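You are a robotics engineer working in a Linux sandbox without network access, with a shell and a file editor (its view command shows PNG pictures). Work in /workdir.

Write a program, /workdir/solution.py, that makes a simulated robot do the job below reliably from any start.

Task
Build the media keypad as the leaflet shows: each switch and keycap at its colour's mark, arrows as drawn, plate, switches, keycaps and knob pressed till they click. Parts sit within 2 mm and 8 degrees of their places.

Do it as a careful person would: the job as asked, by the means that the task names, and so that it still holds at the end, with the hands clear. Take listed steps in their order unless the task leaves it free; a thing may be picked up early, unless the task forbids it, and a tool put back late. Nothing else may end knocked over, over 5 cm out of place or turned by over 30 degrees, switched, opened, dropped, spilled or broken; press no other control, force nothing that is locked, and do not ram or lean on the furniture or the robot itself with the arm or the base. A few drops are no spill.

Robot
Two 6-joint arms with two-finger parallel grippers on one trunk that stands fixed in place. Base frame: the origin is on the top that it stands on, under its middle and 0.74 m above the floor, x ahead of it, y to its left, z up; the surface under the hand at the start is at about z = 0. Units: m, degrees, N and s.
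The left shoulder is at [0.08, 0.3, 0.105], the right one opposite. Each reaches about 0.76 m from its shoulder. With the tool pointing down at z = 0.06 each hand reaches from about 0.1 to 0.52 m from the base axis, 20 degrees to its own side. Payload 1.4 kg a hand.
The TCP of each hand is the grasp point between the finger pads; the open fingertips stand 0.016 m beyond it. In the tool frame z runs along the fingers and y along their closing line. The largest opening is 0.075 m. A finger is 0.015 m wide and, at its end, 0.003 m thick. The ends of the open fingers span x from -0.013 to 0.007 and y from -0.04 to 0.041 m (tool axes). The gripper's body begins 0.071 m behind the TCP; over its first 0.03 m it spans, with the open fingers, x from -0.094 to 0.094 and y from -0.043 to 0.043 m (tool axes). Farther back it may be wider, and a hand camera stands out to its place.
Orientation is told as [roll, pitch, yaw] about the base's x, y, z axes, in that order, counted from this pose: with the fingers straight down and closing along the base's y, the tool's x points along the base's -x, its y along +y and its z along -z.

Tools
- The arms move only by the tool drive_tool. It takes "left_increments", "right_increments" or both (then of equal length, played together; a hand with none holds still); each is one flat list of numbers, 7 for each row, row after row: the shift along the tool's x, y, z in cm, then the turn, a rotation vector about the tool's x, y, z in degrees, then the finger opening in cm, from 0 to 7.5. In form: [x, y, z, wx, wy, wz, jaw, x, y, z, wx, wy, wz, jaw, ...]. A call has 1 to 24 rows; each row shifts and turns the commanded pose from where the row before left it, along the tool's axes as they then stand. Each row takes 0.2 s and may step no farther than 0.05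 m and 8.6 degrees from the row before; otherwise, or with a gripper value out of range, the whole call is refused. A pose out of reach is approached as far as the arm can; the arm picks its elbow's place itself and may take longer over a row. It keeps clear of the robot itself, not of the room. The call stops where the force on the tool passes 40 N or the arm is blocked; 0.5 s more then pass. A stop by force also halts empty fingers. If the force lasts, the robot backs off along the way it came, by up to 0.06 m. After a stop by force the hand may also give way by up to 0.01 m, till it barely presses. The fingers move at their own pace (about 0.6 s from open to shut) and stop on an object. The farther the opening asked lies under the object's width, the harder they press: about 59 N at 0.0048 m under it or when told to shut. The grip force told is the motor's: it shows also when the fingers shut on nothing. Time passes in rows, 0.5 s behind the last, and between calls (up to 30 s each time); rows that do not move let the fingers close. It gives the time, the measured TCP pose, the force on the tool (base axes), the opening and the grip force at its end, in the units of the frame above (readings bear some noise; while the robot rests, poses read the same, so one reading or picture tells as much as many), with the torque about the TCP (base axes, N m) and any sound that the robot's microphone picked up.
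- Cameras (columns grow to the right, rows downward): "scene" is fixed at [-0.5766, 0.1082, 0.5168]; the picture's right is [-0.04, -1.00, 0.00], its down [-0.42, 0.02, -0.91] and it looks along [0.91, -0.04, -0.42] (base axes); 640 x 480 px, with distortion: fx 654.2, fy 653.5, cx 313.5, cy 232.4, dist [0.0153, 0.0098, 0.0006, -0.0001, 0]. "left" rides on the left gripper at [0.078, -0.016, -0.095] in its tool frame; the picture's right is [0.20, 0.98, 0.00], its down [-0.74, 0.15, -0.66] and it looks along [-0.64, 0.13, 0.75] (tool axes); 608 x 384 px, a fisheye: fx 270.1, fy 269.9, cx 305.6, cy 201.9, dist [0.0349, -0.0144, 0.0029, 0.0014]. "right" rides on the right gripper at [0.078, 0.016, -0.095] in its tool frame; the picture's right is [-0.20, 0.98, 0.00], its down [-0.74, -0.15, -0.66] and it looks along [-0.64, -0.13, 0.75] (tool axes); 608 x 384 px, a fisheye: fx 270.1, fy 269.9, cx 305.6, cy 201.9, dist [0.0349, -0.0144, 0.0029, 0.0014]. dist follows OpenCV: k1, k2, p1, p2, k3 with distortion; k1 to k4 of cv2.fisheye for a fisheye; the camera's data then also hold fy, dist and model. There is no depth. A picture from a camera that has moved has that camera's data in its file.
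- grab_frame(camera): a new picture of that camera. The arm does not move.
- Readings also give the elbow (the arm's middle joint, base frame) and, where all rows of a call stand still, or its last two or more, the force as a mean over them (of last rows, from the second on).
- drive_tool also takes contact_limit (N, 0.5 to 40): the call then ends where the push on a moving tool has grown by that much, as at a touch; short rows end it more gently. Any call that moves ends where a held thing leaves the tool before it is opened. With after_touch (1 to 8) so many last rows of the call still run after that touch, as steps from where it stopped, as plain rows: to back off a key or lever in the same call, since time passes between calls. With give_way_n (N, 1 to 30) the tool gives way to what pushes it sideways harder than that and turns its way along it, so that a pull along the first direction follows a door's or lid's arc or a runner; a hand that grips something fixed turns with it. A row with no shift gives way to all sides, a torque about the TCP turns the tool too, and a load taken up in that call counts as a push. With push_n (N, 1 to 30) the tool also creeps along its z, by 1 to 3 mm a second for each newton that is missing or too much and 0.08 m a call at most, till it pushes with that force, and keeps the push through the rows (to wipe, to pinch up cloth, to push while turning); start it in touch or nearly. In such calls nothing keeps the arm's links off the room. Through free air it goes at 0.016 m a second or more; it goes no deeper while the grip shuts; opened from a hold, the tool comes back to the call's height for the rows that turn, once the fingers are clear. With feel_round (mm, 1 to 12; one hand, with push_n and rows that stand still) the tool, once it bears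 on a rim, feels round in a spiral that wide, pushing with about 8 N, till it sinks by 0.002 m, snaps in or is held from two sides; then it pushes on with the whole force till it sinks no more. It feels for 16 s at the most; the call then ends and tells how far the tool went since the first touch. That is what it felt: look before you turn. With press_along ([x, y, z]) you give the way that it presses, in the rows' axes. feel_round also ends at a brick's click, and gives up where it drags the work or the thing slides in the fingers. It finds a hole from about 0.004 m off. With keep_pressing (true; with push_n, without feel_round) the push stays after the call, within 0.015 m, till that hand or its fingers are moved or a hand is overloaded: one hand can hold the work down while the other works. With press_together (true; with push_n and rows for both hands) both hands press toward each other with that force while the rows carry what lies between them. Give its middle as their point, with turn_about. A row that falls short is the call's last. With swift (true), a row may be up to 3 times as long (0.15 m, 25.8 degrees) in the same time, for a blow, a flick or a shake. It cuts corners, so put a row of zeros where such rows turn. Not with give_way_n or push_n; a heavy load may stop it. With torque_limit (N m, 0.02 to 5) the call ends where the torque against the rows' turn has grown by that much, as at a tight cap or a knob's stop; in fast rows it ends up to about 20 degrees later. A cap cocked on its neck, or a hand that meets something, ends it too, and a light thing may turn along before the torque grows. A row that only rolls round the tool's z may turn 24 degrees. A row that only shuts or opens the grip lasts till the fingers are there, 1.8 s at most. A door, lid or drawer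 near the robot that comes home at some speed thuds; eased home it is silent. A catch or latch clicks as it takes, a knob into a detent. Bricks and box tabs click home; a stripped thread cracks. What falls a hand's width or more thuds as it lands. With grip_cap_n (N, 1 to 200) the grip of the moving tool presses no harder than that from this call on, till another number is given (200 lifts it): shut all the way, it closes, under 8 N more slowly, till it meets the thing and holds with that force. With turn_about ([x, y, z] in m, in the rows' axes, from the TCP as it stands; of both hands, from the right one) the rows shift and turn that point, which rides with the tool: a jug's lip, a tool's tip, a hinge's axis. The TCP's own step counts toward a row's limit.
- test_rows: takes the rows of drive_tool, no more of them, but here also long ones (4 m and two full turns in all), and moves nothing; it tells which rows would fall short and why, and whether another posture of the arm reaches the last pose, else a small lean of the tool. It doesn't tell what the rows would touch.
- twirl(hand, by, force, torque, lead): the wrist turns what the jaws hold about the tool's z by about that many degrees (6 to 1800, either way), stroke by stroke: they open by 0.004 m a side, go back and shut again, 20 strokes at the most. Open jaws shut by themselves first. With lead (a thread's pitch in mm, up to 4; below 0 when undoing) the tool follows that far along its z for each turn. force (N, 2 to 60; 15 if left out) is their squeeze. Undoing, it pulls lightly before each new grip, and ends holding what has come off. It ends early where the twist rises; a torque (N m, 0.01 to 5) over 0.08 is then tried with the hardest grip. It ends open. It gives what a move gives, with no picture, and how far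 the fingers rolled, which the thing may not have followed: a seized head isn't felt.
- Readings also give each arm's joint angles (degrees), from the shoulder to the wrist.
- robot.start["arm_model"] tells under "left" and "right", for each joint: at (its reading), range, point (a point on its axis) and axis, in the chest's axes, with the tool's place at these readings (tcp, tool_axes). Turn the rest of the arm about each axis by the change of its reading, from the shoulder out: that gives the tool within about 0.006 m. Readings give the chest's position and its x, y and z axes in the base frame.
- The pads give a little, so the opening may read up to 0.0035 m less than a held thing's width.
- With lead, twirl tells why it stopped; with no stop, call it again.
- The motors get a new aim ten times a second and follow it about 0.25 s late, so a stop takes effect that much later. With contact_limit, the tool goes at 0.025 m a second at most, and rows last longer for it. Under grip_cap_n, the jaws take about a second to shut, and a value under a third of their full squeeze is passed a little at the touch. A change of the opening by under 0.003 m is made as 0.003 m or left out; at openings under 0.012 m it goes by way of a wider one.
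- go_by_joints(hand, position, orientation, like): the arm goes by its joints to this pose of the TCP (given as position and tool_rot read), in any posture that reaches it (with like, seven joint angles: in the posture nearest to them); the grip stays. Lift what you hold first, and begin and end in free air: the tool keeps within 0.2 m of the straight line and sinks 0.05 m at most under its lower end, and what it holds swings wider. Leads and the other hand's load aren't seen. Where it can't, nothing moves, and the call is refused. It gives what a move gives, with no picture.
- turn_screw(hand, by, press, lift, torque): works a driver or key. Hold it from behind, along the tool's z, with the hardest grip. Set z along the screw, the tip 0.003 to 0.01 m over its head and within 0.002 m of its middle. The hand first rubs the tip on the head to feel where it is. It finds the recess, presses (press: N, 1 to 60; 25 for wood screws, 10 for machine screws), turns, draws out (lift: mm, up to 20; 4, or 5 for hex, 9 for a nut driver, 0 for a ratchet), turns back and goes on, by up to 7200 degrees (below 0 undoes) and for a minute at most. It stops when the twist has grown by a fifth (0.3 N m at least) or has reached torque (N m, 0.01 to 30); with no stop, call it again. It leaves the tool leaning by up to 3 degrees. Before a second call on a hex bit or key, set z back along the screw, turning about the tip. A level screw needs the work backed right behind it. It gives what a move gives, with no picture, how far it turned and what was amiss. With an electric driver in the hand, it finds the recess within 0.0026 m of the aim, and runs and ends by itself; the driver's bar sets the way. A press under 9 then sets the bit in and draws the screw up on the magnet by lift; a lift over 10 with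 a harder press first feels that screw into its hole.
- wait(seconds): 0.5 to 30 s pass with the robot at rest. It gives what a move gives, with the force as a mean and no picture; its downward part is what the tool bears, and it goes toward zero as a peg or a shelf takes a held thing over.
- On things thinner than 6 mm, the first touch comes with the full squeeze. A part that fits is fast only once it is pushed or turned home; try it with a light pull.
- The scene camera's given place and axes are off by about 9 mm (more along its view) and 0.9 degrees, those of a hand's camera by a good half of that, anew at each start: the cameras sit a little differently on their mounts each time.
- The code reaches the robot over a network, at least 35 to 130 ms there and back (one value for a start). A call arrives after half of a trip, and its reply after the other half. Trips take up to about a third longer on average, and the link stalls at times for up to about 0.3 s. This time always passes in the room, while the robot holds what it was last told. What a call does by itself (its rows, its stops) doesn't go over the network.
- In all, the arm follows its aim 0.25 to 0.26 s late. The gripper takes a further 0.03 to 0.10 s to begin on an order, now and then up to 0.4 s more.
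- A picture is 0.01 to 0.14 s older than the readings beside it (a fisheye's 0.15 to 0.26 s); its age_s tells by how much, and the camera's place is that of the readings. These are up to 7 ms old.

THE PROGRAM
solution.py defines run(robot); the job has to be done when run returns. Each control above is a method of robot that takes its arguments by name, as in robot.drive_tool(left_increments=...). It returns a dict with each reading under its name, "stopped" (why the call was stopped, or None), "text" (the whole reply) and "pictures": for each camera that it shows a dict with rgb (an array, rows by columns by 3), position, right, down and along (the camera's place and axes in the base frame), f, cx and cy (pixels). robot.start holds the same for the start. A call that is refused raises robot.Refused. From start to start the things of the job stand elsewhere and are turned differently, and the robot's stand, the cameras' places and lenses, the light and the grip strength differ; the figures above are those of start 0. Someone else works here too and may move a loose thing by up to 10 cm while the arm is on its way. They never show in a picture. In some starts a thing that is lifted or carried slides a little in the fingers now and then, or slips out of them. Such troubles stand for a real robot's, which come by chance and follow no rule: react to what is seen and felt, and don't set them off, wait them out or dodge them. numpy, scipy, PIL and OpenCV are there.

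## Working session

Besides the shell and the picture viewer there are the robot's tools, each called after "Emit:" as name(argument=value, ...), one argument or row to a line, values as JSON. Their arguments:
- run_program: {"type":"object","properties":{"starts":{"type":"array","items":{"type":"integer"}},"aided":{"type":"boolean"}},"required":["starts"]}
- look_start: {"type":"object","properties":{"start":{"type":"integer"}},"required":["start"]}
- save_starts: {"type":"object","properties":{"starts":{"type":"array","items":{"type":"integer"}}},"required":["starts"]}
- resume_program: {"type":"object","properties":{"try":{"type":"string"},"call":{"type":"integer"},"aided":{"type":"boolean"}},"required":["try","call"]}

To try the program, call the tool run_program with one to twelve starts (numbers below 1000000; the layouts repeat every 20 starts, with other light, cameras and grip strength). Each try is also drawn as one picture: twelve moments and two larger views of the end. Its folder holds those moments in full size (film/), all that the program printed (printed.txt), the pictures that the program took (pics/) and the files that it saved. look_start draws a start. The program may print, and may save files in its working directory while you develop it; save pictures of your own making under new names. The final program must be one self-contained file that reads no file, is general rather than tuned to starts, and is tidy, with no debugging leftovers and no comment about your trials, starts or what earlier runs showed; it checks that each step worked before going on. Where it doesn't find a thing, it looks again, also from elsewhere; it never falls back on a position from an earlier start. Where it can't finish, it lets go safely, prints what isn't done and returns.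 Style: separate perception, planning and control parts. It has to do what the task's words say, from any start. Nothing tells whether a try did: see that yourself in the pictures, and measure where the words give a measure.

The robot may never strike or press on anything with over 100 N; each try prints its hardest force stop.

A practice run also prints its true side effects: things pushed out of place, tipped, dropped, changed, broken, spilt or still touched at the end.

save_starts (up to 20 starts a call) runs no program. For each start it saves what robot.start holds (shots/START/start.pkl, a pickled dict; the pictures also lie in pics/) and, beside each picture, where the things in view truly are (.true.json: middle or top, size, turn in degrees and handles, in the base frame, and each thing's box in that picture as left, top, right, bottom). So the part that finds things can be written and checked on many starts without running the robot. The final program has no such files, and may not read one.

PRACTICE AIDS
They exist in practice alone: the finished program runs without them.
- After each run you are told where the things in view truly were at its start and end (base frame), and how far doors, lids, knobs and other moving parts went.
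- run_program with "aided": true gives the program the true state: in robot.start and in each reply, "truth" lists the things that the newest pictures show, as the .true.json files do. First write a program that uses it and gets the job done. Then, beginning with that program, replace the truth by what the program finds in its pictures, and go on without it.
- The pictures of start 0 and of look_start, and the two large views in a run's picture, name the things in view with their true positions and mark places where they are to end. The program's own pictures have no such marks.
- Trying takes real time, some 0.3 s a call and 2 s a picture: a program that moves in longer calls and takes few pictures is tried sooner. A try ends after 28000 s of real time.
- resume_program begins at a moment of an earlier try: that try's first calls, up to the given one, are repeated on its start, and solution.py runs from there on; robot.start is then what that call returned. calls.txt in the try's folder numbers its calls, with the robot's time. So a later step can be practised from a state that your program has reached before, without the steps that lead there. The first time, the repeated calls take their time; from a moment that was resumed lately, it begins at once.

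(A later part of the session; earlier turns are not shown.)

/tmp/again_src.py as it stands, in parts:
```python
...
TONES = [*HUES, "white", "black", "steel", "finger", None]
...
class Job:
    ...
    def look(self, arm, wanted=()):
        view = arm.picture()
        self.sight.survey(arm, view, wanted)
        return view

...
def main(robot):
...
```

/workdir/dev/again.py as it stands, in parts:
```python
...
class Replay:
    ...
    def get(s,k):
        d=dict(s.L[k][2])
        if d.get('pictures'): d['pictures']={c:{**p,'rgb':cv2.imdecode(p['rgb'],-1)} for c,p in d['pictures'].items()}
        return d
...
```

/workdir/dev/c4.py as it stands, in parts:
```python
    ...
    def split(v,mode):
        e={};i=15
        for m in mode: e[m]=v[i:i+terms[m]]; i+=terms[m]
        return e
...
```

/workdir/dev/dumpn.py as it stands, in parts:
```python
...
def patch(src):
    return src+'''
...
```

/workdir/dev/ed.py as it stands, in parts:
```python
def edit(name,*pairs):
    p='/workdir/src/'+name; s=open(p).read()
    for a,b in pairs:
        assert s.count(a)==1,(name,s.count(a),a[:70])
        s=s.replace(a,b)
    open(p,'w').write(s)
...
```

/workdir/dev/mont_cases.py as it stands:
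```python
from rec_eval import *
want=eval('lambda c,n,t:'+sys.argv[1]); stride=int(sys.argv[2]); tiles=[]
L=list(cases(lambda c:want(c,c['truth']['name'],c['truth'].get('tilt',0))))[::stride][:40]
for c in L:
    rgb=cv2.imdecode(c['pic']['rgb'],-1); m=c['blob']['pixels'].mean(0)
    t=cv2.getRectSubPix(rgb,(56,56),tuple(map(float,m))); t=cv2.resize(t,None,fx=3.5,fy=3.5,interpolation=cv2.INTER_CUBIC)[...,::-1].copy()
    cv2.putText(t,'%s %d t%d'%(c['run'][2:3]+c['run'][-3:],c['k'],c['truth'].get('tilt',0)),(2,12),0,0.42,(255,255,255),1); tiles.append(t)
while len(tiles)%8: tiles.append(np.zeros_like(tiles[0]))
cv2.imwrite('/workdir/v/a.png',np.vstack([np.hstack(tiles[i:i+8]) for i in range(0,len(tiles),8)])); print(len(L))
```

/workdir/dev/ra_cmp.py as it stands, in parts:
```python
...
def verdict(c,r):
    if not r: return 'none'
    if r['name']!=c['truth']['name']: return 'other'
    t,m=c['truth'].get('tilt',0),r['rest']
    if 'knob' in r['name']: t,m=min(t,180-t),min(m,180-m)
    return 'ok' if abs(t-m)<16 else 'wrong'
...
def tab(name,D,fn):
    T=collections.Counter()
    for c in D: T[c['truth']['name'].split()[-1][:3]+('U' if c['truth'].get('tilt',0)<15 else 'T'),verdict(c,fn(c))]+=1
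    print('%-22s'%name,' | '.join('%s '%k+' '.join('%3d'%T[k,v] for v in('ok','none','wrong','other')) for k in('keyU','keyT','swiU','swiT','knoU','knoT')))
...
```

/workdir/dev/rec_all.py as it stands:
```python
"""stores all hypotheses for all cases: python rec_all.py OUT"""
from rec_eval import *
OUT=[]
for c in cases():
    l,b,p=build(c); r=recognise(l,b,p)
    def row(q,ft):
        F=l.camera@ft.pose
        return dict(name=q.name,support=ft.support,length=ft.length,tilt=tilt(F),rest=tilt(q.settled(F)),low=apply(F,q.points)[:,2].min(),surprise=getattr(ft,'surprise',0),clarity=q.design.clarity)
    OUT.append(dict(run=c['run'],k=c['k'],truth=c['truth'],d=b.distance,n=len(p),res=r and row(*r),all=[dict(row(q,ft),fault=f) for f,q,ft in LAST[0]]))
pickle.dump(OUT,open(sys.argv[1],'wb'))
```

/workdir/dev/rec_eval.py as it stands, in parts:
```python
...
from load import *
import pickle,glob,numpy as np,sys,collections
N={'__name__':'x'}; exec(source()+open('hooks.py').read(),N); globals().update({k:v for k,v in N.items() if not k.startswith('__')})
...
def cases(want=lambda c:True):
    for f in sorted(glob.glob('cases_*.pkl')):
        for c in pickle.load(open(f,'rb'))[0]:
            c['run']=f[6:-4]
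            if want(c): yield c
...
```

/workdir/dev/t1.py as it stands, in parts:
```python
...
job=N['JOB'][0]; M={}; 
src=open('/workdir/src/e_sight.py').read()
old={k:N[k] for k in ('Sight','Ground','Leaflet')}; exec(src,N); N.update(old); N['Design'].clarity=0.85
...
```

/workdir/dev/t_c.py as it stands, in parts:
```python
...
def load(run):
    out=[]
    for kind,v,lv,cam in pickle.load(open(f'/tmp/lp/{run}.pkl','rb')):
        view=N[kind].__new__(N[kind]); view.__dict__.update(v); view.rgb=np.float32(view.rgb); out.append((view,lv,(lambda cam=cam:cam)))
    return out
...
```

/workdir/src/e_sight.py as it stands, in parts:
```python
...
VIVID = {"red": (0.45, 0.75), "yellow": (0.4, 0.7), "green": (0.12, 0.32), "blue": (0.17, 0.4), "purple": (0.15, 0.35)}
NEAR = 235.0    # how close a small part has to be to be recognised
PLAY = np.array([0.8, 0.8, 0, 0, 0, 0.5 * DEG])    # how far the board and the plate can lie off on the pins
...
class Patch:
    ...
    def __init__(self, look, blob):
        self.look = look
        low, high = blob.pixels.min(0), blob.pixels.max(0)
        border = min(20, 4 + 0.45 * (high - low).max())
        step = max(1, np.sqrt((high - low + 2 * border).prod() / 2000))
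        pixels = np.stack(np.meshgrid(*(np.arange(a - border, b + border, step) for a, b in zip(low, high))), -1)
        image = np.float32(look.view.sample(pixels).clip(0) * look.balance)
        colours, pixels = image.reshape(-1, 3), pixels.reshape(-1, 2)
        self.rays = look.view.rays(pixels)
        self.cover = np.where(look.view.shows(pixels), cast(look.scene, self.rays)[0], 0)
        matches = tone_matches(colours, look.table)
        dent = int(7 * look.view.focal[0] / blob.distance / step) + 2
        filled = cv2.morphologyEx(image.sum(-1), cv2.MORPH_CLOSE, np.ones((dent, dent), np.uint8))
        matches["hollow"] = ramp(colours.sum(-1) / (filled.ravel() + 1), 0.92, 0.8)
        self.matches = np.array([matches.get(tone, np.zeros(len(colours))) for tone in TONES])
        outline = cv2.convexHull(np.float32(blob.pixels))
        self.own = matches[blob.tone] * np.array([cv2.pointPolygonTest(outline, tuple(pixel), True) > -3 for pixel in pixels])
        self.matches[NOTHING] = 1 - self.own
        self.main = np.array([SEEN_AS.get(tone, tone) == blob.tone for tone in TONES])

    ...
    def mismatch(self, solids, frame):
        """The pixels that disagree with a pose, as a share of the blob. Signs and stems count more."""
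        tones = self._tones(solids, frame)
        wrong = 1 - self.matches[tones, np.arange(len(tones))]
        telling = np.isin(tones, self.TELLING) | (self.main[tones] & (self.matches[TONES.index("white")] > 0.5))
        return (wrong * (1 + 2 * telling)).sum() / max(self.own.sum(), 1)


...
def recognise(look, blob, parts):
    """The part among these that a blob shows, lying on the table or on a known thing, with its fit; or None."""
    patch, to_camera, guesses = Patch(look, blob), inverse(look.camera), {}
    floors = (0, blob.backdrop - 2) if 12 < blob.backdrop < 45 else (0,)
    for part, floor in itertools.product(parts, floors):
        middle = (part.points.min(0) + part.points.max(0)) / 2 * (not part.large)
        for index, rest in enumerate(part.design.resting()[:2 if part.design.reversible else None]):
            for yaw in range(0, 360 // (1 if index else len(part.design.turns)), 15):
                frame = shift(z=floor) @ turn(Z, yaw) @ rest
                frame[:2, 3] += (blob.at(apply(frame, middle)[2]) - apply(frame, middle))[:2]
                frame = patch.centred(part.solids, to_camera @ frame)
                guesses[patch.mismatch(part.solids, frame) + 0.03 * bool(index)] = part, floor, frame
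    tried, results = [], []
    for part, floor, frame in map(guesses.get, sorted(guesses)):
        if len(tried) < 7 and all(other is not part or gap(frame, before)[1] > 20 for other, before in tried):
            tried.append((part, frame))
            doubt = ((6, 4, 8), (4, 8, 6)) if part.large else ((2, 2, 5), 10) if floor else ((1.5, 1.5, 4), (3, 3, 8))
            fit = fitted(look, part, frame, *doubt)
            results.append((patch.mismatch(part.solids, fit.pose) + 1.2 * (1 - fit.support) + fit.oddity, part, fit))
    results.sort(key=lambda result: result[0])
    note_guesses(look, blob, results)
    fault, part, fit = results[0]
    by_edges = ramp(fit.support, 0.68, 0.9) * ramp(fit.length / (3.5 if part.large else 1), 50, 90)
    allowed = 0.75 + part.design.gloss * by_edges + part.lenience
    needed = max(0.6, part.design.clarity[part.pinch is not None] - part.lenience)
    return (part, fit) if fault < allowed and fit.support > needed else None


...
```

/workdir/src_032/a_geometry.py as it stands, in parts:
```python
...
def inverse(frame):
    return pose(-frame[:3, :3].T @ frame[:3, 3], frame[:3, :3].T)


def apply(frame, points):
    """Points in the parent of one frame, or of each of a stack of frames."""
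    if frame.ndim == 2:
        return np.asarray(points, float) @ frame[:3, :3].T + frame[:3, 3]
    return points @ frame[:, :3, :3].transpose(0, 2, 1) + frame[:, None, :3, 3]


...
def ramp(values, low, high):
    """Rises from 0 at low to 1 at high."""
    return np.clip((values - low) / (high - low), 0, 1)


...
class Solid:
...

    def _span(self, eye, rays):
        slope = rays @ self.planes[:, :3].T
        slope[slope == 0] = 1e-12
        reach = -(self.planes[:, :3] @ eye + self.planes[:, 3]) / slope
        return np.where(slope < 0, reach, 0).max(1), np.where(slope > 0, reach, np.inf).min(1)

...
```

```bash
cd /workdir/dev; while pgrep -f "dumpn.py" >/dev/null; do sleep 5; done; sed -i "s/glob.glob('cases_\*.pkl')/glob.glob(os.environ.get('CASES','cases_*.pkl'))/; s/c\['run'\]=f\[6:-4\]/c['run']=f[f.index('_')+1:-4]/; s/^import pickle,glob/import os,pickle,glob/" rec_eval.py
sed -i "s/surprise=getattr(ft,'surprise',0),clarity=q.design.clarity/oddity=ft.oddity,clarity=q.design.clarity,large=q.large,gloss=q.design.gloss,at=F[:3,3]/; s/n=len(p),/n=len(p),old=c['old'] and c['old'][0],tone=b.tone,area=b.area,/" rec_all.py
(CASES='ncases_028_start16*.pkl' OMP_NUM_THREADS=1 python rec_all.py rn1.pkl > ev1.log 2>&1 &); CASES='ncases_028_start17*.pkl' OMP_NUM_THREADS=1 python rec_all.py rn2.pkl; CASES='cases_033*.pkl' OMP_NUM_THREADS=1 python rec_all.py rn3.pkl; while pgrep -f "rec_all.py" >/dev/null; do sleep 3; done; cat ev1.log
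cat > ra3.py <<'EOF'
from ra_cmp import *
D=[c for f in sys.argv[1:] for c in pickle.load(open(f,'rb'))]
T=collections.Counter()
for c in D:
    v=verdict(c,c['res']); kind=c['truth']['name'].split()[-1]; T[kind,c['tone'] if kind=='thing' else '',bool(c['old']),v]+=1
    if v in('other','wrong') or (v=='none' and (c['old'] or c['run'][:3]=='033')):
        print(c['run'][-3:],c['k'],c['truth']['name'][:14],c['truth'].get('tilt'),c['old'],v,'d%.0f a%.0f'%(c['d'],c['area']),*['%s %.2f s%.2f L%.0f t%.0f z%.0f;'%(h['name'].split()[-1][:3],h['fault'],h['support'],h['length'],h['tilt'],h['low']) for h in c['all'][:3]],c['all'][0]['at'].round())
for k,v in sorted(T.items()): print(*k,v)
EOF
python ra3.py rn1.pkl rn2.pkl; echo; python ra3.py rn3.pkl
```

```text
160 117 no thing None blue key switch other d200 a109 swi 0.57 s0.95 L88 t2 z1; swi 1.05 s0.65 L100 t37 z-2; swi 1.07 s0.65 L103 t36 z-2; [284.  -4.   1.]
160 150 no thing None green key switch other d233 a232 swi 0.59 s0.89 L85 t1 z1; swi 0.64 s0.86 L91 t1 z1; swi 0.65 s0.85 L81 t1 z1; [188. -80.   1.]
160 223 no thing None yellow keycap other d165 a319 key 0.30 s1.00 L152 t1 z2; key 0.30 s0.98 L171 t2 z3; key 0.63 s0.81 L158 t2 z2; [ 28. 104.   2.]
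160 272 no thing None blue keycap other d160 a318 key 0.15 s1.00 L159 t0 z0; key 0.15 s1.00 L159 t0 z0; key 0.57 s0.77 L158 t3 z-4; [ 157. -160.    0.]
164 59 no thing None red key switch other d189 a53 swi 0.48 s1.00 L29 t31 z2; swi 0.49 s0.98 L30 t31 z-1; swi 0.88 s0.75 L39 t76 z0; [175. 199.   3.]
166 148 purple keycap 0 purple key switch wrong d141 a109 key 0.40 s1.00 L56 t103 z-0; swi 0.57 s0.85 L72 t7 z11; key 0.78 s0.75 L61 t103 z-0; [174. 142.  10.]
166 255 no thing None blue keycap other d205 a202 key 0.79 s0.88 L105 t12 z11; key 0.94 s0.74 L103 t15 z6; key 0.98 s0.59 L97 t7 z3; [ 66. -93.  14.]
168 10 circuit board 17 circuit board wrong d273 a5875 boa 0.27 s0.93 L502 t19 z-3; boa 0.59 s0.79 L484 t15 z-16; boa 0.64 s0.95 L501 t19 z-3; [171.  62.   5.]
168 115 green keycap 0 green key switch other d187 a131 swi 0.64 s0.84 L29 t30 z2; swi 0.80 s0.80 L74 t4 z-0; swi 0.98 s0.61 L61 t74 z1; [ 237. -194.    3.]
177 45 yellow keycap 0 yellow keycap none d232 a253 key 1.21 s0.86 L108 t7 z2; key 1.22 s0.80 L104 t6 z-2; swi 1.30 s0.78 L92 t9 z8; [ 358. -129.    3.]
177 117 blue key switc 0 blue keycap other d208 a140 key 0.48 s1.00 L40 t105 z0; key 0.48 s1.00 L40 t105 z0; swi 0.76 s0.79 L37 t5 z2; [359.  52.  12.]
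178 19 circuit board 2 circuit board none d303 a4319 boa 1.15 s0.66 L441 t3 z2; boa 1.19 s0.70 L411 t12 z32; boa 1.19 s0.65 L474 t2 z-0; [118. 474.   4.]
178 145 no thing None red keycap other d168 a266 key 0.20 s0.97 L145 t1 z1; key 0.21 s0.97 L145 t1 z1; key 0.26 s0.98 L145 t1 z1; [225. 103.   1.]
178 145 no thing None purple keycap other d165 a280 key 0.23 s1.00 L135 t0 z1; key 0.23 s1.00 L135 t0 z1; key 0.45 s0.91 L152 t3 z1; [185.  42.   1.]
178 149 no thing None red key switch other d168 a149 swi 0.74 s0.87 L120 t1 z2; swi 0.76 s0.85 L120 t1 z2; swi 0.76 s0.86 L120 t2 z2; [434.   6.   2.]
178 149 no thing None green key switch other d165 a212 swi 0.37 s0.90 L127 t1 z2; swi 0.41 s0.88 L127 t1 z2; swi 0.52 s0.83 L126 t1 z1; [371.  -6.   2.]
178 154 no thing None None other d170 a108 swi 1.20 s0.99 L145 t4 z3; swi 1.24 s0.96 L139 t4 z3; swi 1.89 s0.62 L139 t33 z2; [434.   6.   3.]
178 309 no thing None green key switch other d181 a185 swi 0.63 s0.85 L104 t4 z0; swi 0.64 s0.87 L107 t4 z1; swi 0.70 s0.83 L104 t4 z0; [371.  -6.   0.]
178 329 no thing None green key switch other d179 a187 swi 0.35 s0.93 L105 t1 z1; swi 0.38 s0.92 L134 t2 z2; swi 1.00 s0.65 L125 t39 z-4; [372.  -6.   1.]
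board  False none 1
board  True none 1
board  True ok 10
board  True wrong 1
keycap  False none 6
keycap  True none 1
keycap  True ok 48
keycap  True other 1
keycap  True wrong 1
knob  False none 1
knob  True ok 12
switch  False none 11
switch  False ok 25
switch  True ok 105
switch  True other 1
thing black False none 244
thing blue False none 1
thing blue True other 3
thing green True other 4
thing purple True other 1
thing red False other 1
thing red True other 3
thing yellow True other 1

150 310 yellow key swi 78 None none d169 a72 swi 2.29 s0.83 L153 t74 z4; swi 2.72 s0.55 L149 t84 z-4; swi 2.92 s0.82 L151 t76 z7; [221. 114.  10.]
150 330 yellow key swi 78 None none d179 a85 swi 2.37 s0.84 L148 t76 z5; swi 2.65 s0.78 L142 t71 z3; swi 2.75 s0.87 L152 t77 z5; [219. 113.  12.]
150 394 yellow key swi 78 None none d162 a77 swi 2.65 s0.86 L148 t76 z3; swi 3.15 s0.59 L119 t110 z-2; swi 3.29 s0.46 L123 t100 z-0; [221. 113.   9.]
150 474 yellow key swi 98 None none d171 a55 swi 1.92 s0.62 L58 t133 z2; swi 1.94 s0.58 L70 t134 z4; swi 2.06 s0.55 L81 t132 z2; [254.  58.  17.]
150 490 yellow key swi 98 None none d199 a56 swi 2.27 s0.75 L82 t97 z-1; swi 2.31 s0.47 L65 t134 z4; swi 2.38 s0.61 L53 t140 z2; [231.  67.   9.]
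150 556 yellow key swi 98 None none d175 a66 key 1.73 s0.41 L44 t102 z0; swi 1.91 s0.80 L104 t96 z2; swi 2.11 s0.38 L75 t139 z1; [253.  62.  11.]
150 560 yellow key swi 98 None none d180 a98 key 1.82 s0.75 L58 t103 z2; swi 2.04 s0.52 L99 t103 z-1; key 2.09 s0.67 L63 t101 z-0; [235.  60.  12.]
150 566 yellow key swi 98 None none d216 a95 key 1.24 s0.84 L49 t101 z0; key 1.24 s0.84 L49 t101 z0; swi 1.65 s0.63 L38 t138 z3; [238.  64.  10.]
150 582 yellow key swi 98 None none d170 a70 key 2.07 s0.40 L46 t108 z-2; key 2.07 s0.35 L45 t104 z-0; swi 2.23 s0.40 L62 t137 z1; [241.  57.  10.]
150 641 yellow key swi 98 None none d223 a104 key 1.19 s0.80 L45 t107 z-1; key 1.20 s0.80 L52 t99 z0; key 1.22 s0.78 L47 t107 z-1; [236.  62.   9.]
150 645 yellow key swi 98 None none d187 a86 swi 1.39 s0.71 L68 t131 z1; swi 1.58 s0.91 L111 t97 z1; key 1.88 s0.33 L40 t102 z1; [254.  58.  16.]
150 657 yellow key swi 98 None none d172 a77 key 1.58 s0.46 L40 t95 z1; swi 1.66 s0.79 L52 t129 z4; swi 1.72 s0.48 L74 t135 z3; [251.  60.  11.]
150 706 yellow key swi 98 None none d173 a46 key 1.87 s0.55 L42 t103 z-2; swi 2.31 s0.58 L48 t99 z-1; swi 2.40 s0.47 L54 t132 z3; [252.  61.   8.]
150 716 yellow key swi 98 None none d223 a71 key 0.78 s0.92 L31 t95 z-1; key 0.89 s0.95 L18 t101 z-0; key 1.00 s0.90 L21 t102 z-1; [236.  65.   9.]
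150 720 yellow key swi 98 yellow key switch none d203 a77 swi 1.12 s0.89 L40 t134 z3; swi 1.28 s0.77 L49 t130 z1; swi 1.53 s0.51 L36 t135 z0; [255.  60.  18.]
150 724 yellow key swi 98 None none d168 a68 swi 1.31 s0.55 L72 t137 z1; swi 1.54 s0.56 L74 t138 z1; key 1.84 s0.40 L53 t100 z-0; [256.  61.  16.]
150 732 yellow key swi 98 None none d181 a103 swi 1.40 s0.54 L60 t133 z2; swi 1.46 s0.60 L60 t134 z2; swi 1.51 s0.96 L95 t96 z3; [256.  63.  17.]
150 736 yellow key swi 98 None none d169 a61 swi 1.73 s0.74 L93 t94 z2; swi 1.90 s0.43 L45 t138 z2; swi 1.97 s0.64 L48 t127 z3; [232.  67.  10.]
150 740 yellow key swi 98 None none d212 a49 swi 1.35 s0.74 L43 t143 z-0; swi 1.47 s0.72 L37 t143 z1; swi 2.17 s0.43 L24 t135 z3; [259.  63.  16.]
150 796 yellow key swi 98 None none d169 a70 swi 1.39 s0.56 L71 t139 z2; swi 1.62 s0.73 L108 t98 z2; swi 1.70 s0.51 L71 t137 z2; [254.  60.  18.]
150 800 yellow key swi 98 None none d183 a98 swi 1.90 s0.73 L20 t138 z-2; swi 1.95 s0.56 L97 t96 z0; key 2.17 s0.45 L55 t111 z0; [250.  62.  13.]
150 809 yellow key swi 98 None none d202 a58 swi 2.17 s0.63 L52 t137 z3; swi 2.23 s0.49 L52 t135 z4; swi 2.34 s0.83 L82 t97 z1; [253.  55.  18.]
150 871 yellow key swi 98 None none d167 a69 swi 1.70 s0.56 L87 t138 z-0; key 1.80 s0.63 L57 t102 z0; key 1.80 s0.67 L58 t102 z0; [254.  58.  15.]
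150 884 yellow key swi 98 None none d188 a58 swi 2.21 s0.51 L65 t133 z4; swi 2.28 s0.55 L74 t137 z5; swi 2.36 s0.91 L80 t97 z2; [251.  55.  19.]
150 948 yellow key swi 98 None none d169 a63 swi 1.77 s0.39 L60 t138 z2; swi 2.18 s0.43 L54 t125 z4; swi 2.29 s0.47 L76 t98 z-3; [253.  57.  18.]
150 958 yellow key swi 98 None none d219 a90 key 1.76 s0.76 L51 t103 z-1; swi 1.91 s0.42 L78 t82 z-1; key 1.92 s0.56 L48 t105 z-0; [238.  65.  10.]
150 962 yellow key swi 98 yellow key switch none d169 a77 swi 1.26 s0.69 L38 t134 z2; key 1.42 s1.00 L29 t102 z0; swi 1.72 s0.65 L38 t126 z5; [254.  57.  16.]
150 967 yellow key swi 98 None none d169 a68 swi 1.55 s0.57 L82 t136 z2; swi 1.76 s0.52 L51 t134 z4; swi 1.76 s0.60 L54 t126 z4; [256.  64.  17.]
150 975 yellow key swi 98 yellow key switch none d183 a98 swi 1.23 s0.67 L54 t137 z2; swi 1.56 s0.43 L73 t134 z3; key 1.65 s0.78 L43 t102 z0; [255.  59.  18.]
150 979 yellow key swi 98 None none d166 a65 swi 1.53 s0.41 L46 t136 z2; swi 1.64 s0.48 L76 t133 z1; swi 1.68 s0.64 L77 t125 z4; [254.  58.  17.]
150 987 yellow key swi 98 None none d182 a102 swi 1.41 s0.50 L69 t134 z2; swi 1.44 s0.50 L76 t142 z0; swi 1.58 s0.98 L99 t96 z3; [255.  60.  17.]
150 991 yellow key swi 98 None none d169 a57 swi 1.62 s0.74 L38 t138 z2; swi 1.90 s0.62 L71 t137 z3; swi 1.92 s0.71 L83 t139 z-0; [254.  59.  17.]
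150 1052 yellow key swi 98 None none d163 a66 swi 1.42 s0.91 L41 t135 z3; swi 1.43 s0.60 L74 t139 z1; swi 1.68 s0.83 L106 t96 z3; [253.  58.  18.]
150 1056 yellow key swi 98 None none d184 a89 key 2.08 s0.81 L60 t100 z-0; swi 2.27 s0.48 L90 t100 z-2; key 2.39 s0.73 L59 t99 z2; [239.  64.   9.]
150 1065 yellow key swi 98 None none d203 a57 swi 2.28 s0.46 L59 t141 z3; swi 2.50 s0.90 L80 t98 z0; swi 2.66 s0.25 L56 t136 z4; [252.  56.  19.]
150 1127 yellow key swi 98 None none d166 a65 swi 1.60 s0.66 L60 t140 z0; key 1.76 s0.63 L60 t104 z0; key 1.94 s0.51 L50 t100 z-0; [254.  58.  16.]
150 1140 yellow key swi 98 None none d188 a62 swi 2.32 s0.59 L76 t137 z3; swi 2.34 s0.55 L65 t136 z0; swi 2.35 s0.90 L72 t97 z4; [248.  56.  18.]
150 1155 yellow key swi 98 None none d173 a47 swi 3.06 s0.70 L58 t130 z5; swi 3.15 s0.63 L59 t129 z-1; swi 3.65 s0.59 L86 t145 z-6; [254.  62.  20.]
150 1204 yellow key swi 98 None none d175 a56 swi 1.81 s0.65 L82 t97 z1; swi 1.87 s0.57 L51 t136 z1; swi 1.87 s0.72 L78 t139 z-1; [232.  66.  10.]
150 1215 yellow key swi 98 None none d217 a104 key 1.28 s0.82 L51 t108 z-1; swi 1.61 s0.53 L67 t97 z-1; swi 1.67 s0.43 L62 t89 z0; [239.  65.  10.]
150 1219 yellow key swi 98 yellow key switch none d169 a76 swi 1.26 s0.67 L46 t134 z4; swi 1.32 s0.62 L44 t138 z-0; key 1.55 s0.86 L38 t97 z1; [255.  61.  19.]
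150 1224 yellow key swi 98 None none d169 a69 swi 1.33 s0.69 L51 t139 z1; swi 1.49 s0.50 L75 t138 z0; swi 1.60 s0.51 L76 t139 z1; [253.  57.  16.]
150 1232 yellow key swi 98 None none d185 a107 swi 1.49 s0.68 L69 t137 z1; swi 1.49 s0.42 L76 t141 z1; swi 1.63 s0.49 L61 t136 z4; [252.  66.  16.]
150 1236 yellow key swi 98 None none d169 a58 swi 1.70 s0.61 L50 t134 z2; swi 1.86 s0.60 L81 t136 z1; swi 1.86 s0.71 L93 t95 z1; [254.  59.  17.]
150 1240 yellow key swi 98 yellow key switch none d211 a49 swi 1.06 s0.77 L41 t142 z0; swi 1.36 s0.82 L35 t140 z1; swi 2.04 s0.65 L30 t136 z-1; [258.  61.  16.]
150 1244 yellow key swi 98 None none d168 a67 swi 1.46 s0.66 L49 t129 z3; swi 1.50 s0.75 L40 t135 z2; swi 1.57 s0.49 L72 t139 z2; [254.  60.  17.]
150 1252 yellow key swi 98 yellow key switch none d185 a104 swi 1.25 s0.70 L57 t136 z2; swi 1.64 s0.45 L63 t134 z3; swi 1.66 s0.88 L99 t96 z2; [255.  60.  18.]
150 1256 yellow key swi 98 yellow key switch none d166 a67 swi 1.15 s0.67 L64 t139 z0; swi 1.26 s0.58 L70 t138 z2; swi 1.60 s0.57 L81 t133 z4; [254.  58.  16.]
150 1260 yellow key swi 98 None none d166 a65 swi 1.37 s0.56 L73 t138 z0; swi 1.54 s0.39 L46 t138 z0; swi 1.82 s0.45 L74 t131 z3; [256.  61.  16.]
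150 1268 yellow key swi 98 None none d183 a103 swi 1.29 s0.68 L64 t133 z2; swi 1.41 s0.64 L54 t132 z2; swi 1.64 s0.93 L101 t95 z3; [256.  63.  17.]
150 1272 yellow key swi 98 None none d168 a60 swi 1.61 s0.65 L54 t133 z2; swi 1.94 s0.65 L94 t94 z2; swi 1.99 s0.67 L85 t141 z-1; [254.  59.  17.]
150 1276 yellow key swi 98 yellow key switch none d211 a49 swi 1.20 s0.82 L35 t142 z1; swi 1.86 s0.51 L33 t136 z0; swi 1.93 s0.93 L63 t95 z0; [258.  63.  17.]
150 1280 yellow key swi 98 None none d166 a69 swi 1.52 s0.53 L88 t136 z2; swi 1.55 s0.68 L51 t125 z4; swi 1.67 s0.43 L42 t138 z2; [255.  64.  17.]
150 1288 yellow key swi 98 None none d186 a110 swi 1.33 s0.71 L54 t130 z2; key 1.43 s0.64 L43 t105 z1; swi 1.50 s0.94 L97 t96 z4; [254.  58.  17.]
150 1292 yellow key swi 98 None none d170 a54 swi 1.83 s0.76 L93 t96 z2; swi 1.93 s0.67 L80 t134 z2; swi 2.06 s0.41 L57 t139 z1; [231.  67.  11.]
150 1296 yellow key swi 98 None none d210 a48 swi 1.67 s0.69 L51 t141 z0; swi 1.92 s0.52 L29 t138 z1; swi 2.06 s0.61 L44 t142 z1; [258.  65.  16.]
150 1354 yellow key swi 98 None none d169 a65 swi 1.42 s0.61 L69 t136 z1; swi 1.44 s0.80 L40 t135 z3; swi 1.45 s0.58 L72 t134 z3; [256.  63.  16.]
150 1358 yellow key swi 98 None none d187 a103 key 1.89 s0.77 L64 t101 z-0; swi 1.98 s0.52 L88 t95 z1; swi 2.13 s0.55 L68 t94 z-1; [238.  64.  10.]
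150 1367 yellow key swi 98 None none d201 a60 swi 2.18 s0.52 L53 t135 z4; key 2.36 s0.70 L34 t97 z4; swi 2.47 s0.89 L91 t97 z2; [251.  54.  19.]
150 1429 yellow key swi 98 None none d164 a69 swi 1.51 s0.62 L65 t138 z1; key 1.81 s0.44 L50 t98 z0; key 2.14 s0.65 L51 t103 z-1; [255.  59.  17.]
150 1442 yellow key swi 98 None none d189 a61 swi 2.36 s0.52 L67 t143 z2; swi 2.42 s0.40 L64 t135 z4; swi 2.72 s0.84 L79 t97 z-1; [253.  57.  18.]
150 1457 yellow key swi 98 None none d175 a47 swi 2.80 s0.51 L70 t138 z1; swi 3.32 s0.45 L58 t132 z5; swi 3.39 s0.46 L84 t140 z-3; [248.  53.  16.]
150 1506 yellow key swi 98 None none d172 a59 swi 1.59 s0.61 L38 t136 z2; swi 1.80 s0.53 L72 t137 z-0; swi 2.04 s0.60 L66 t105 z-0; [254.  59.  17.]
150 1516 yellow key swi 98 None none d222 a103 key 1.26 s0.94 L46 t102 z-1; key 1.32 s0.87 L46 t102 z-1; swi 1.76 s0.44 L56 t94 z-0; [238.  63.   9.]
150 1520 yellow key swi 98 None none d170 a75 swi 1.57 s0.61 L56 t134 z2; key 1.74 s0.74 L51 t98 z1; swi 2.08 s0.37 L59 t136 z2; [254.  57.  17.]
150 1532 yellow key swi 98 None none d171 a74 key 1.60 s0.90 L48 t102 z-1; key 1.79 s0.87 L53 t101 z1; key 1.83 s0.83 L54 t101 z0; [237.  61.  10.]
150 1590 yellow key swi 98 None none d225 a106 key 1.15 s0.90 L53 t101 z0; swi 1.57 s0.54 L55 t98 z-2; swi 1.60 s0.48 L75 t78 z0; [238.  64.  10.]
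150 1594 yellow key swi 98 None none d182 a86 swi 1.73 s0.59 L60 t133 z3; swi 1.73 s0.89 L119 t97 z2; swi 1.87 s0.57 L71 t137 z2; [256.  64.  18.]
150 1606 yellow key swi 98 None none d167 a86 swi 1.52 s0.78 L47 t141 z2; swi 1.90 s0.47 L68 t132 z4; key 2.06 s0.36 L35 t107 z-1; [256.  61.  18.]
keycap  True ok 5
knob  True ok 1
switch  False none 61
switch  False ok 11
switch  True none 8
switch  True ok 8
```

```bash
cd /workdir/dev; CASES='cases_033*.pkl' python mont_cases.py "'yellow key sw' in n" 3
```

```text
27
```

View /workdir/v/a.png

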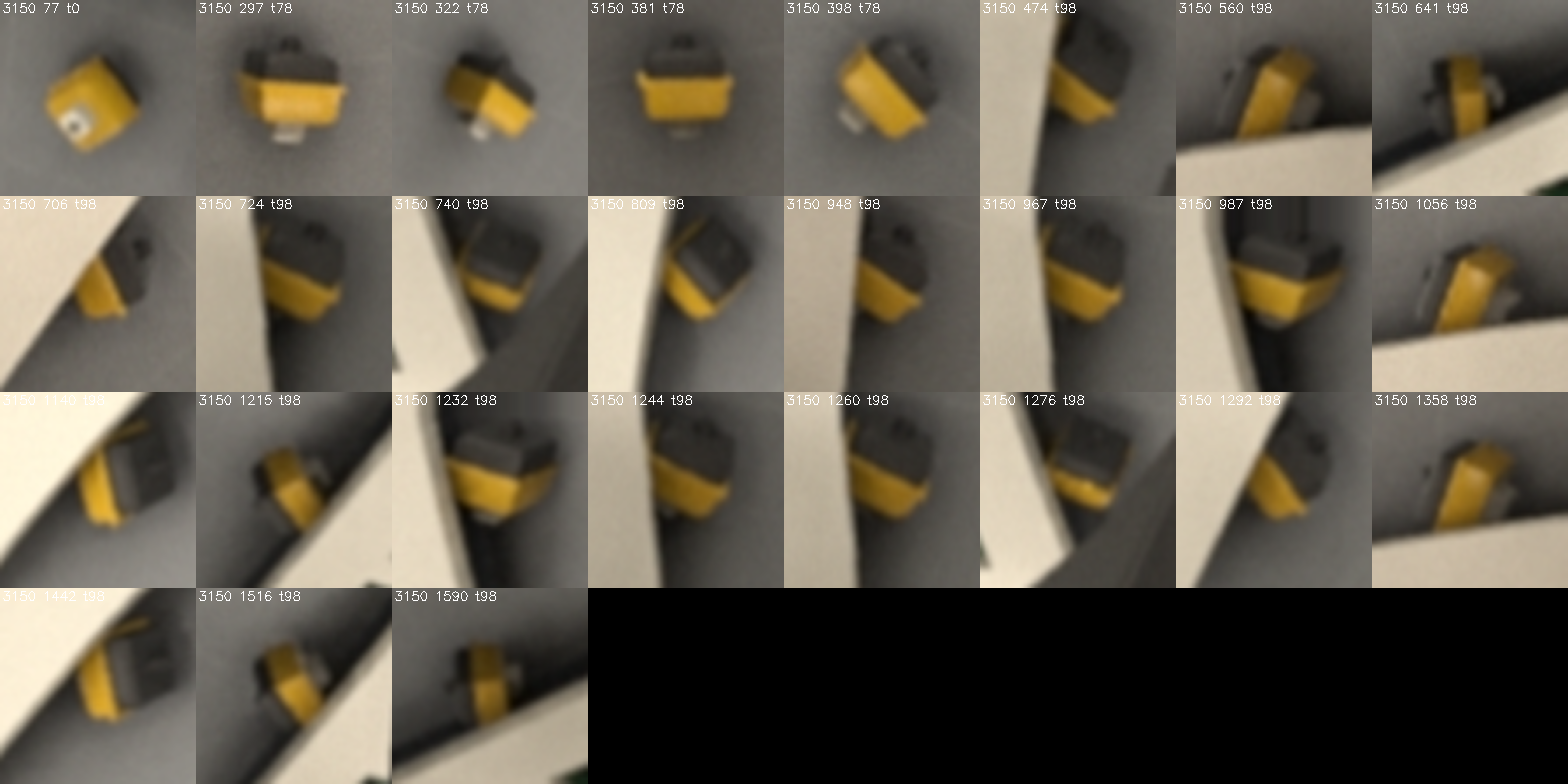

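```bash
cd /workdir/dev; cp -r ../src ../src_034a; cat > t_e.py <<'EOF'
from ed import *
edit('a_geometry.py',
('''    def _span(self, eye, rays):
''','''    def contains(self, points, depth):
        """Which points lie at least that deep within it, holes included."""
        return (points @ self.planes[:, :3].T + self.planes[:, 3]).max(1) < -depth

    def _span(self, eye, rays):
'''))
edit('e_sight.py',
('''        dent = int(7 * look.view.focal[0] / blob.distance / step) + 2
        filled = cv2.morphologyEx(image.sum(-1), cv2.MORPH_CLOSE, np.ones((dent, dent), np.uint8))
        matches["hollow"] = ramp(colours.sum(-1) / (filled.ravel() + 1), 0.92, 0.8)
''','''        self.bright = matches["white"] > 0.5
        around = np.ones((int(7 * look.view.focal[0] / blob.distance / step) + 2,) * 2, np.uint8)
        filled = cv2.morphologyEx(image.sum(-1), cv2.MORPH_CLOSE, around).ravel()
        shaved = cv2.morphologyEx(image.min(-1), cv2.MORPH_OPEN, around).ravel()
        matches["hollow"] = ramp(colours.sum(-1) / (filled + 1), 0.92, 0.8)
        matches["white"] = np.maximum(matches["white"], ramp(colours.min(-1) / (shaved + 5), 1.15, 1.45) * OPT[0])
        if blob.tone != "black":
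            matches["black"] = np.maximum(matches["black"], OPT[1] * matches["steel"] * ramp(colours.mean(-1) / look.table, 0.9, 0.55))
'''),
('''(self.main[tones] & (self.matches[TONES.index("white")] > 0.5))
        return (wrong * (1 + 2 * telling)).sum() / max(self.own.sum(), 1)
''','''(self.main[tones] & self.bright)
        return (wrong * (1 + 2 * telling)).sum() / max(self.own.sum(), 1)

    def clash(self, part, frame):
        """The share of a part's corners that a pose would put within a known thing."""
        within = [solid.contains(apply(inverse(other) @ frame, part.points), 1.5)
                  for solids, other in self.look.scene for solid in solids if solid.radius > 50 and not solid.holes]
        return np.any(within, axis=0).mean() * OPT[2]
'''),
('''guesses[patch.mismatch(part.solids, frame) + 0.03 * bool(index)]''','''guesses[patch.mismatch(part.solids, frame) + patch.clash(part, frame) + 0.03 * bool(index)]'''),
('''patch.mismatch(part.solids, fit.pose) + 1.2''','''patch.mismatch(part.solids, fit.pose) + patch.clash(part, fit.pose) + 1.2'''),
('''NEAR = 235.0 ''','''import os; OPT = eval(os.environ.get("OPT", "1,1,3"))
NEAR = 235.0 '''))
EOF
python t_e.py; sed -i "s/^for c in cases():/want=eval('lambda c,n,t:'+(sys.argv[2] if len(sys.argv)>2 else 'True'))\nfor c in cases(lambda c:want(c,c['truth']['name'],c['truth'].get('tilt',0))):/" rec_all.py
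cat > ra4.py <<'EOF'
from ra_cmp import *
for f in sys.argv[1:]:
    D=pickle.load(open(f,'rb')); tab(f,D,lambda c:c['res']); tab('   top',D,lambda c:c['all'][0])
EOF
F="c['k']%3==0 or c['run'][:3]=='033' and c['k']%2==0"
run(){ OPT=$1 OMP_NUM_THREADS=1 python rec_all.py "ro_$1.pkl" "$F"; }
(run 0,0,0 &  run 1,1,3; wait); python ra4.py ro_*.pkl
```

```text
ro_0,0,0.pkl           keyU  38   0   0   1 | keyT  73   9   1   0 | swiU  33   5   0   0 | swiT  94  72   3   0 | knoU   5   1   0   0 | knoT   4   1   0   0
   top                 keyU  38   0   0   1 | keyT  80   0   3   0 | swiU  33   0   5   0 | swiT 109   0  45  15 | knoU   5   0   1   0 | knoT   5   0   0   0
ro_1,1,3.pkl           keyU  38   0   0   1 | keyT  73   9   1   0 | swiU  33   5   0   0 | swiT 139  27   3   0 | knoU   5   1   0   0 | knoT   4   1   0   0
   top                 keyU  38   0   0   1 | keyT  80   0   3   0 | swiU  33   0   5   0 | swiT 159   0  10   0 | knoU   5   0   1   0 | knoT   5   0   0   0
```

```bash
cd /workdir/dev; F="c['k']%3==0 or c['run'][:3]=='033' and c['k']%2==0"
run(){ OPT=$1 OMP_NUM_THREADS=1 python rec_all.py "ro_$1.pkl" "$F"; }
(run 1,0,3 &  run 0,1,3; wait); python ra4.py ro_*.pkl; python ra3.py "ro_1,1,3.pkl" | cut -c1-220
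```

```text
ro_0,0,0.pkl           keyU  38   0   0   1 | keyT  73   9   1   0 | swiU  33   5   0   0 | swiT  94  72   3   0 | knoU   5   1   0   0 | knoT   4   1   0   0
   top                 keyU  38   0   0   1 | keyT  80   0   3   0 | swiU  33   0   5   0 | swiT 109   0  45  15 | knoU   5   0   1   0 | knoT   5   0   0   0
ro_0,1,3.pkl           keyU  38   0   0   1 | keyT  73   9   1   0 | swiU  33   4   1   0 | swiT 122  44   3   0 | knoU   5   1   0   0 | knoT   4   1   0   0
   top                 keyU  38   0   0   1 | keyT  80   0   3   0 | swiU  33   0   5   0 | swiT 145   0  22   2 | knoU   5   0   1   0 | knoT   5   0   0   0
ro_1,0,3.pkl           keyU  38   0   0   1 | keyT  73   9   1   0 | swiU  33   5   0   0 | swiT 119  47   3   0 | knoU   5   1   0   0 | knoT   4   1   0   0
   top                 keyU  38   0   0   1 | keyT  80   0   3   0 | swiU  34   0   4   0 | swiT 141   0  24   4 | knoU   5   0   1   0 | knoT   5   0   0   0
ro_1,1,3.pkl           keyU  38   0   0   1 | keyT  73   9   1   0 | swiU  33   5   0   0 | swiT 139  27   3   0 | knoU   5   1   0   0 | knoT   4   1   0   0
   top                 keyU  38   0   0   1 | keyT  80   0   3   0 | swiU  33   0   5   0 | swiT 159   0  10   0 | knoU   5   0   1   0 | knoT   5   0   0   0
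142 675 yellow key swi 50 None wrong d154 a151 swi 0.79 s0.86 L147 t41 z1; swi 1.39 s0.64 L148 t33 z-4; swi 1.42 s0.66 L157 t8 z-2; [417. 128.   3.]
143 960 purple key swi 78 None wrong d172 a87 swi 0.74 s0.88 L129 t92 z1; swi 0.97 s0.85 L139 t77 z-1; swi 1.85 s0.49 L137 t81 z-2; [353. 292.   9.]
144 66 red keycap 0 red key switch other d195 a73 swi 0.38 s1.00 L14 t31 z2; swi 0.85 s0.80 L45 t2 z3; swi 0.85 s0.79 L42 t2 z3; [163. 197.   3.]
144 612 green key swit 50 green key switch wrong d202 a155 swi 0.75 s0.91 L119 t48 z-1; swi 1.09 s0.59 L118 t39 z-2; swi 1.10 s0.56 L100 t36 z-3; [357. 111.   2.]
145 1188 red keycap 180 red keycap wrong d173 a144 key 0.40 s0.90 L56 t98 z0; key 0.58 s0.76 L53 t104 z-0; key 0.66 s0.70 L53 t105 z-2; [ 423. -127.    9.]
145 1851 green keycap 102 green keycap none d181 a270 key 0.33 s0.85 L111 t107 z-0; key 0.70 s0.76 L89 t103 z-0; key 0.77 s0.77 L101 t109 z-0; [ 372. -204.   10.]
147 1452 red keycap 102 red keycap none d174 a249 key 0.37 s0.80 L118 t103 z-0; key 0.93 s0.61 L115 t116 z-1; key 0.95 s0.78 L123 t103 z2; [332. -84.  10.]
147 1800 green keycap 180 green keycap none d137 a138 key 0.82 s0.54 L137 t5 z0; key 0.85 s0.47 L137 t4 z0; key 0.85 s0.56 L143 t4 z3; [388. -64.   1.]
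147 2751 volume knob 0 volume knob none d173 a780 kno 1.18 s0.71 L127 t106 z-3; kno 1.19 s0.75 L128 t73 z-3; kno 1.46 s0.50 L115 t85 z-2; [276. -85.  12.]
150 394 yellow key swi 78 None none d162 a77 swi 1.62 s0.76 L82 t126 z3; swi 1.88 s0.58 L103 t110 z-1; swi 1.93 s0.86 L148 t76 z3; [216. 114.  17.]
150 474 yellow key swi 98 None none d171 a55 swi 1.45 s0.64 L102 t94 z3; swi 1.78 s0.61 L96 t88 z-0; swi 1.92 s0.59 L73 t138 z0; [231.  66.  12.]
150 490 yellow key swi 98 None none d199 a56 swi 1.30 s0.75 L82 t97 z-1; swi 1.72 s0.84 L71 t94 z0; swi 1.87 s0.54 L71 t136 z0; [231.  67.   9.]
150 566 yellow key swi 98 None none d216 a95 swi 1.37 s0.55 L55 t94 z-1; swi 1.47 s0.53 L77 t77 z1; swi 1.50 s0.83 L90 t96 z2; [258.  66.  10.]
150 657 yellow key swi 98 None none d172 a77 swi 1.12 s0.71 L117 t93 z-1; swi 1.19 s0.67 L114 t96 z5; swi 1.31 s0.76 L117 t96 z3; [232.  67.   7.]
150 724 yellow key swi 98 None none d168 a68 swi 1.22 s0.67 L65 t137 z1; swi 1.32 s0.62 L109 t95 z2; swi 1.38 s0.67 L109 t88 z2; [256.  62.  16.]
150 736 yellow key swi 98 None none d169 a61 swi 1.32 s0.71 L86 t95 z2; swi 1.63 s0.48 L75 t135 z5; swi 1.71 s0.47 L86 t139 z-0; [232.  67.  11.]
150 796 yellow key swi 98 None none d169 a70 swi 1.21 s0.73 L108 t98 z2; swi 1.48 s0.68 L109 t92 z-0; swi 1.55 s0.56 L71 t139 z2; [231.  68.  11.]
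150 800 yellow key swi 98 None none d183 a98 swi 1.29 s0.71 L115 t98 z-2; swi 1.41 s0.53 L74 t94 z-0; swi 1.51 s0.53 L93 t97 z-1; [230.  67.   7.]
150 1056 yellow key swi 98 None none d184 a89 swi 1.61 s0.70 L113 t98 z-3; swi 1.64 s0.64 L60 t98 z-1; swi 1.77 s0.44 L91 t96 z-0; [230.  67.   6.]
150 1155 yellow key swi 98 None none d173 a47 swi 2.57 s0.70 L58 t130 z5; swi 2.71 s0.63 L59 t129 z-1; swi 3.04 s0.59 L86 t145 z-6; [254.  62.  20.]
150 1204 yellow key swi 98 None none d175 a56 swi 1.39 s0.65 L82 t97 z1; swi 1.70 s0.56 L80 t132 z0; swi 1.77 s0.48 L74 t138 z1; [232.  66.  10.]
150 1224 yellow key swi 98 None none d169 a69 swi 1.38 s0.69 L91 t94 z2; swi 1.38 s0.71 L100 t89 z1; swi 1.38 s0.79 L108 t92 z2; [232.  67.  10.]
150 1236 yellow key swi 98 None none d169 a58 swi 1.20 s0.71 L93 t95 z1; swi 1.42 s0.60 L73 t135 z3; swi 1.76 s0.56 L91 t135 z1; [232.  67.  10.]
150 1260 yellow key swi 98 None none d166 a65 swi 1.42 s0.67 L110 t87 z1; swi 1.50 s0.73 L109 t90 z3; swi 1.58 s0.48 L91 t106 z-2; [232.  67.   9.]
150 1272 yellow key swi 98 None none d168 a60 swi 1.30 s0.65 L94 t94 z2; swi 1.36 s0.70 L93 t86 z-0; swi 1.59 s0.52 L70 t138 z-1; [231.  67.  11.]
150 1280 yellow key swi 98 None none d166 a69 swi 1.29 s0.56 L77 t138 z1; swi 1.34 s0.69 L107 t87 z1; swi 1.35 s0.50 L101 t105 z-3; [256.  65.  16.]
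150 1292 yellow key swi 98 None none d170 a54 swi 1.39 s0.74 L93 t94 z4; swi 1.53 s0.49 L72 t132 z3; swi 1.75 s0.53 L86 t137 z1; [231.  66.  13.]
150 1358 yellow key swi 98 None none d187 a103 swi 1.33 s0.69 L110 t99 z-3; swi 1.58 s0.46 L87 t94 z0; swi 1.62 s0.49 L69 t103 z-2; [229.  66.   6.]
150 1532 yellow key swi 98 None none d171 a74 swi 1.73 s0.80 L115 t96 z-0; swi 1.80 s0.71 L106 t139 z1; swi 1.96 s0.58 L56 t133 z3; [231.  67.   8.]
keycap  False none 6
keycap  False ok 2
keycap  True none 3
keycap  True ok 109
keycap  True other 1
keycap  True wrong 1
knob  False none 1
knob  True none 1
knob  True ok 9
switch  False none 32
switch  False ok 87
switch  False wrong 2
switch  True ok 85
switch  True wrong 1
```

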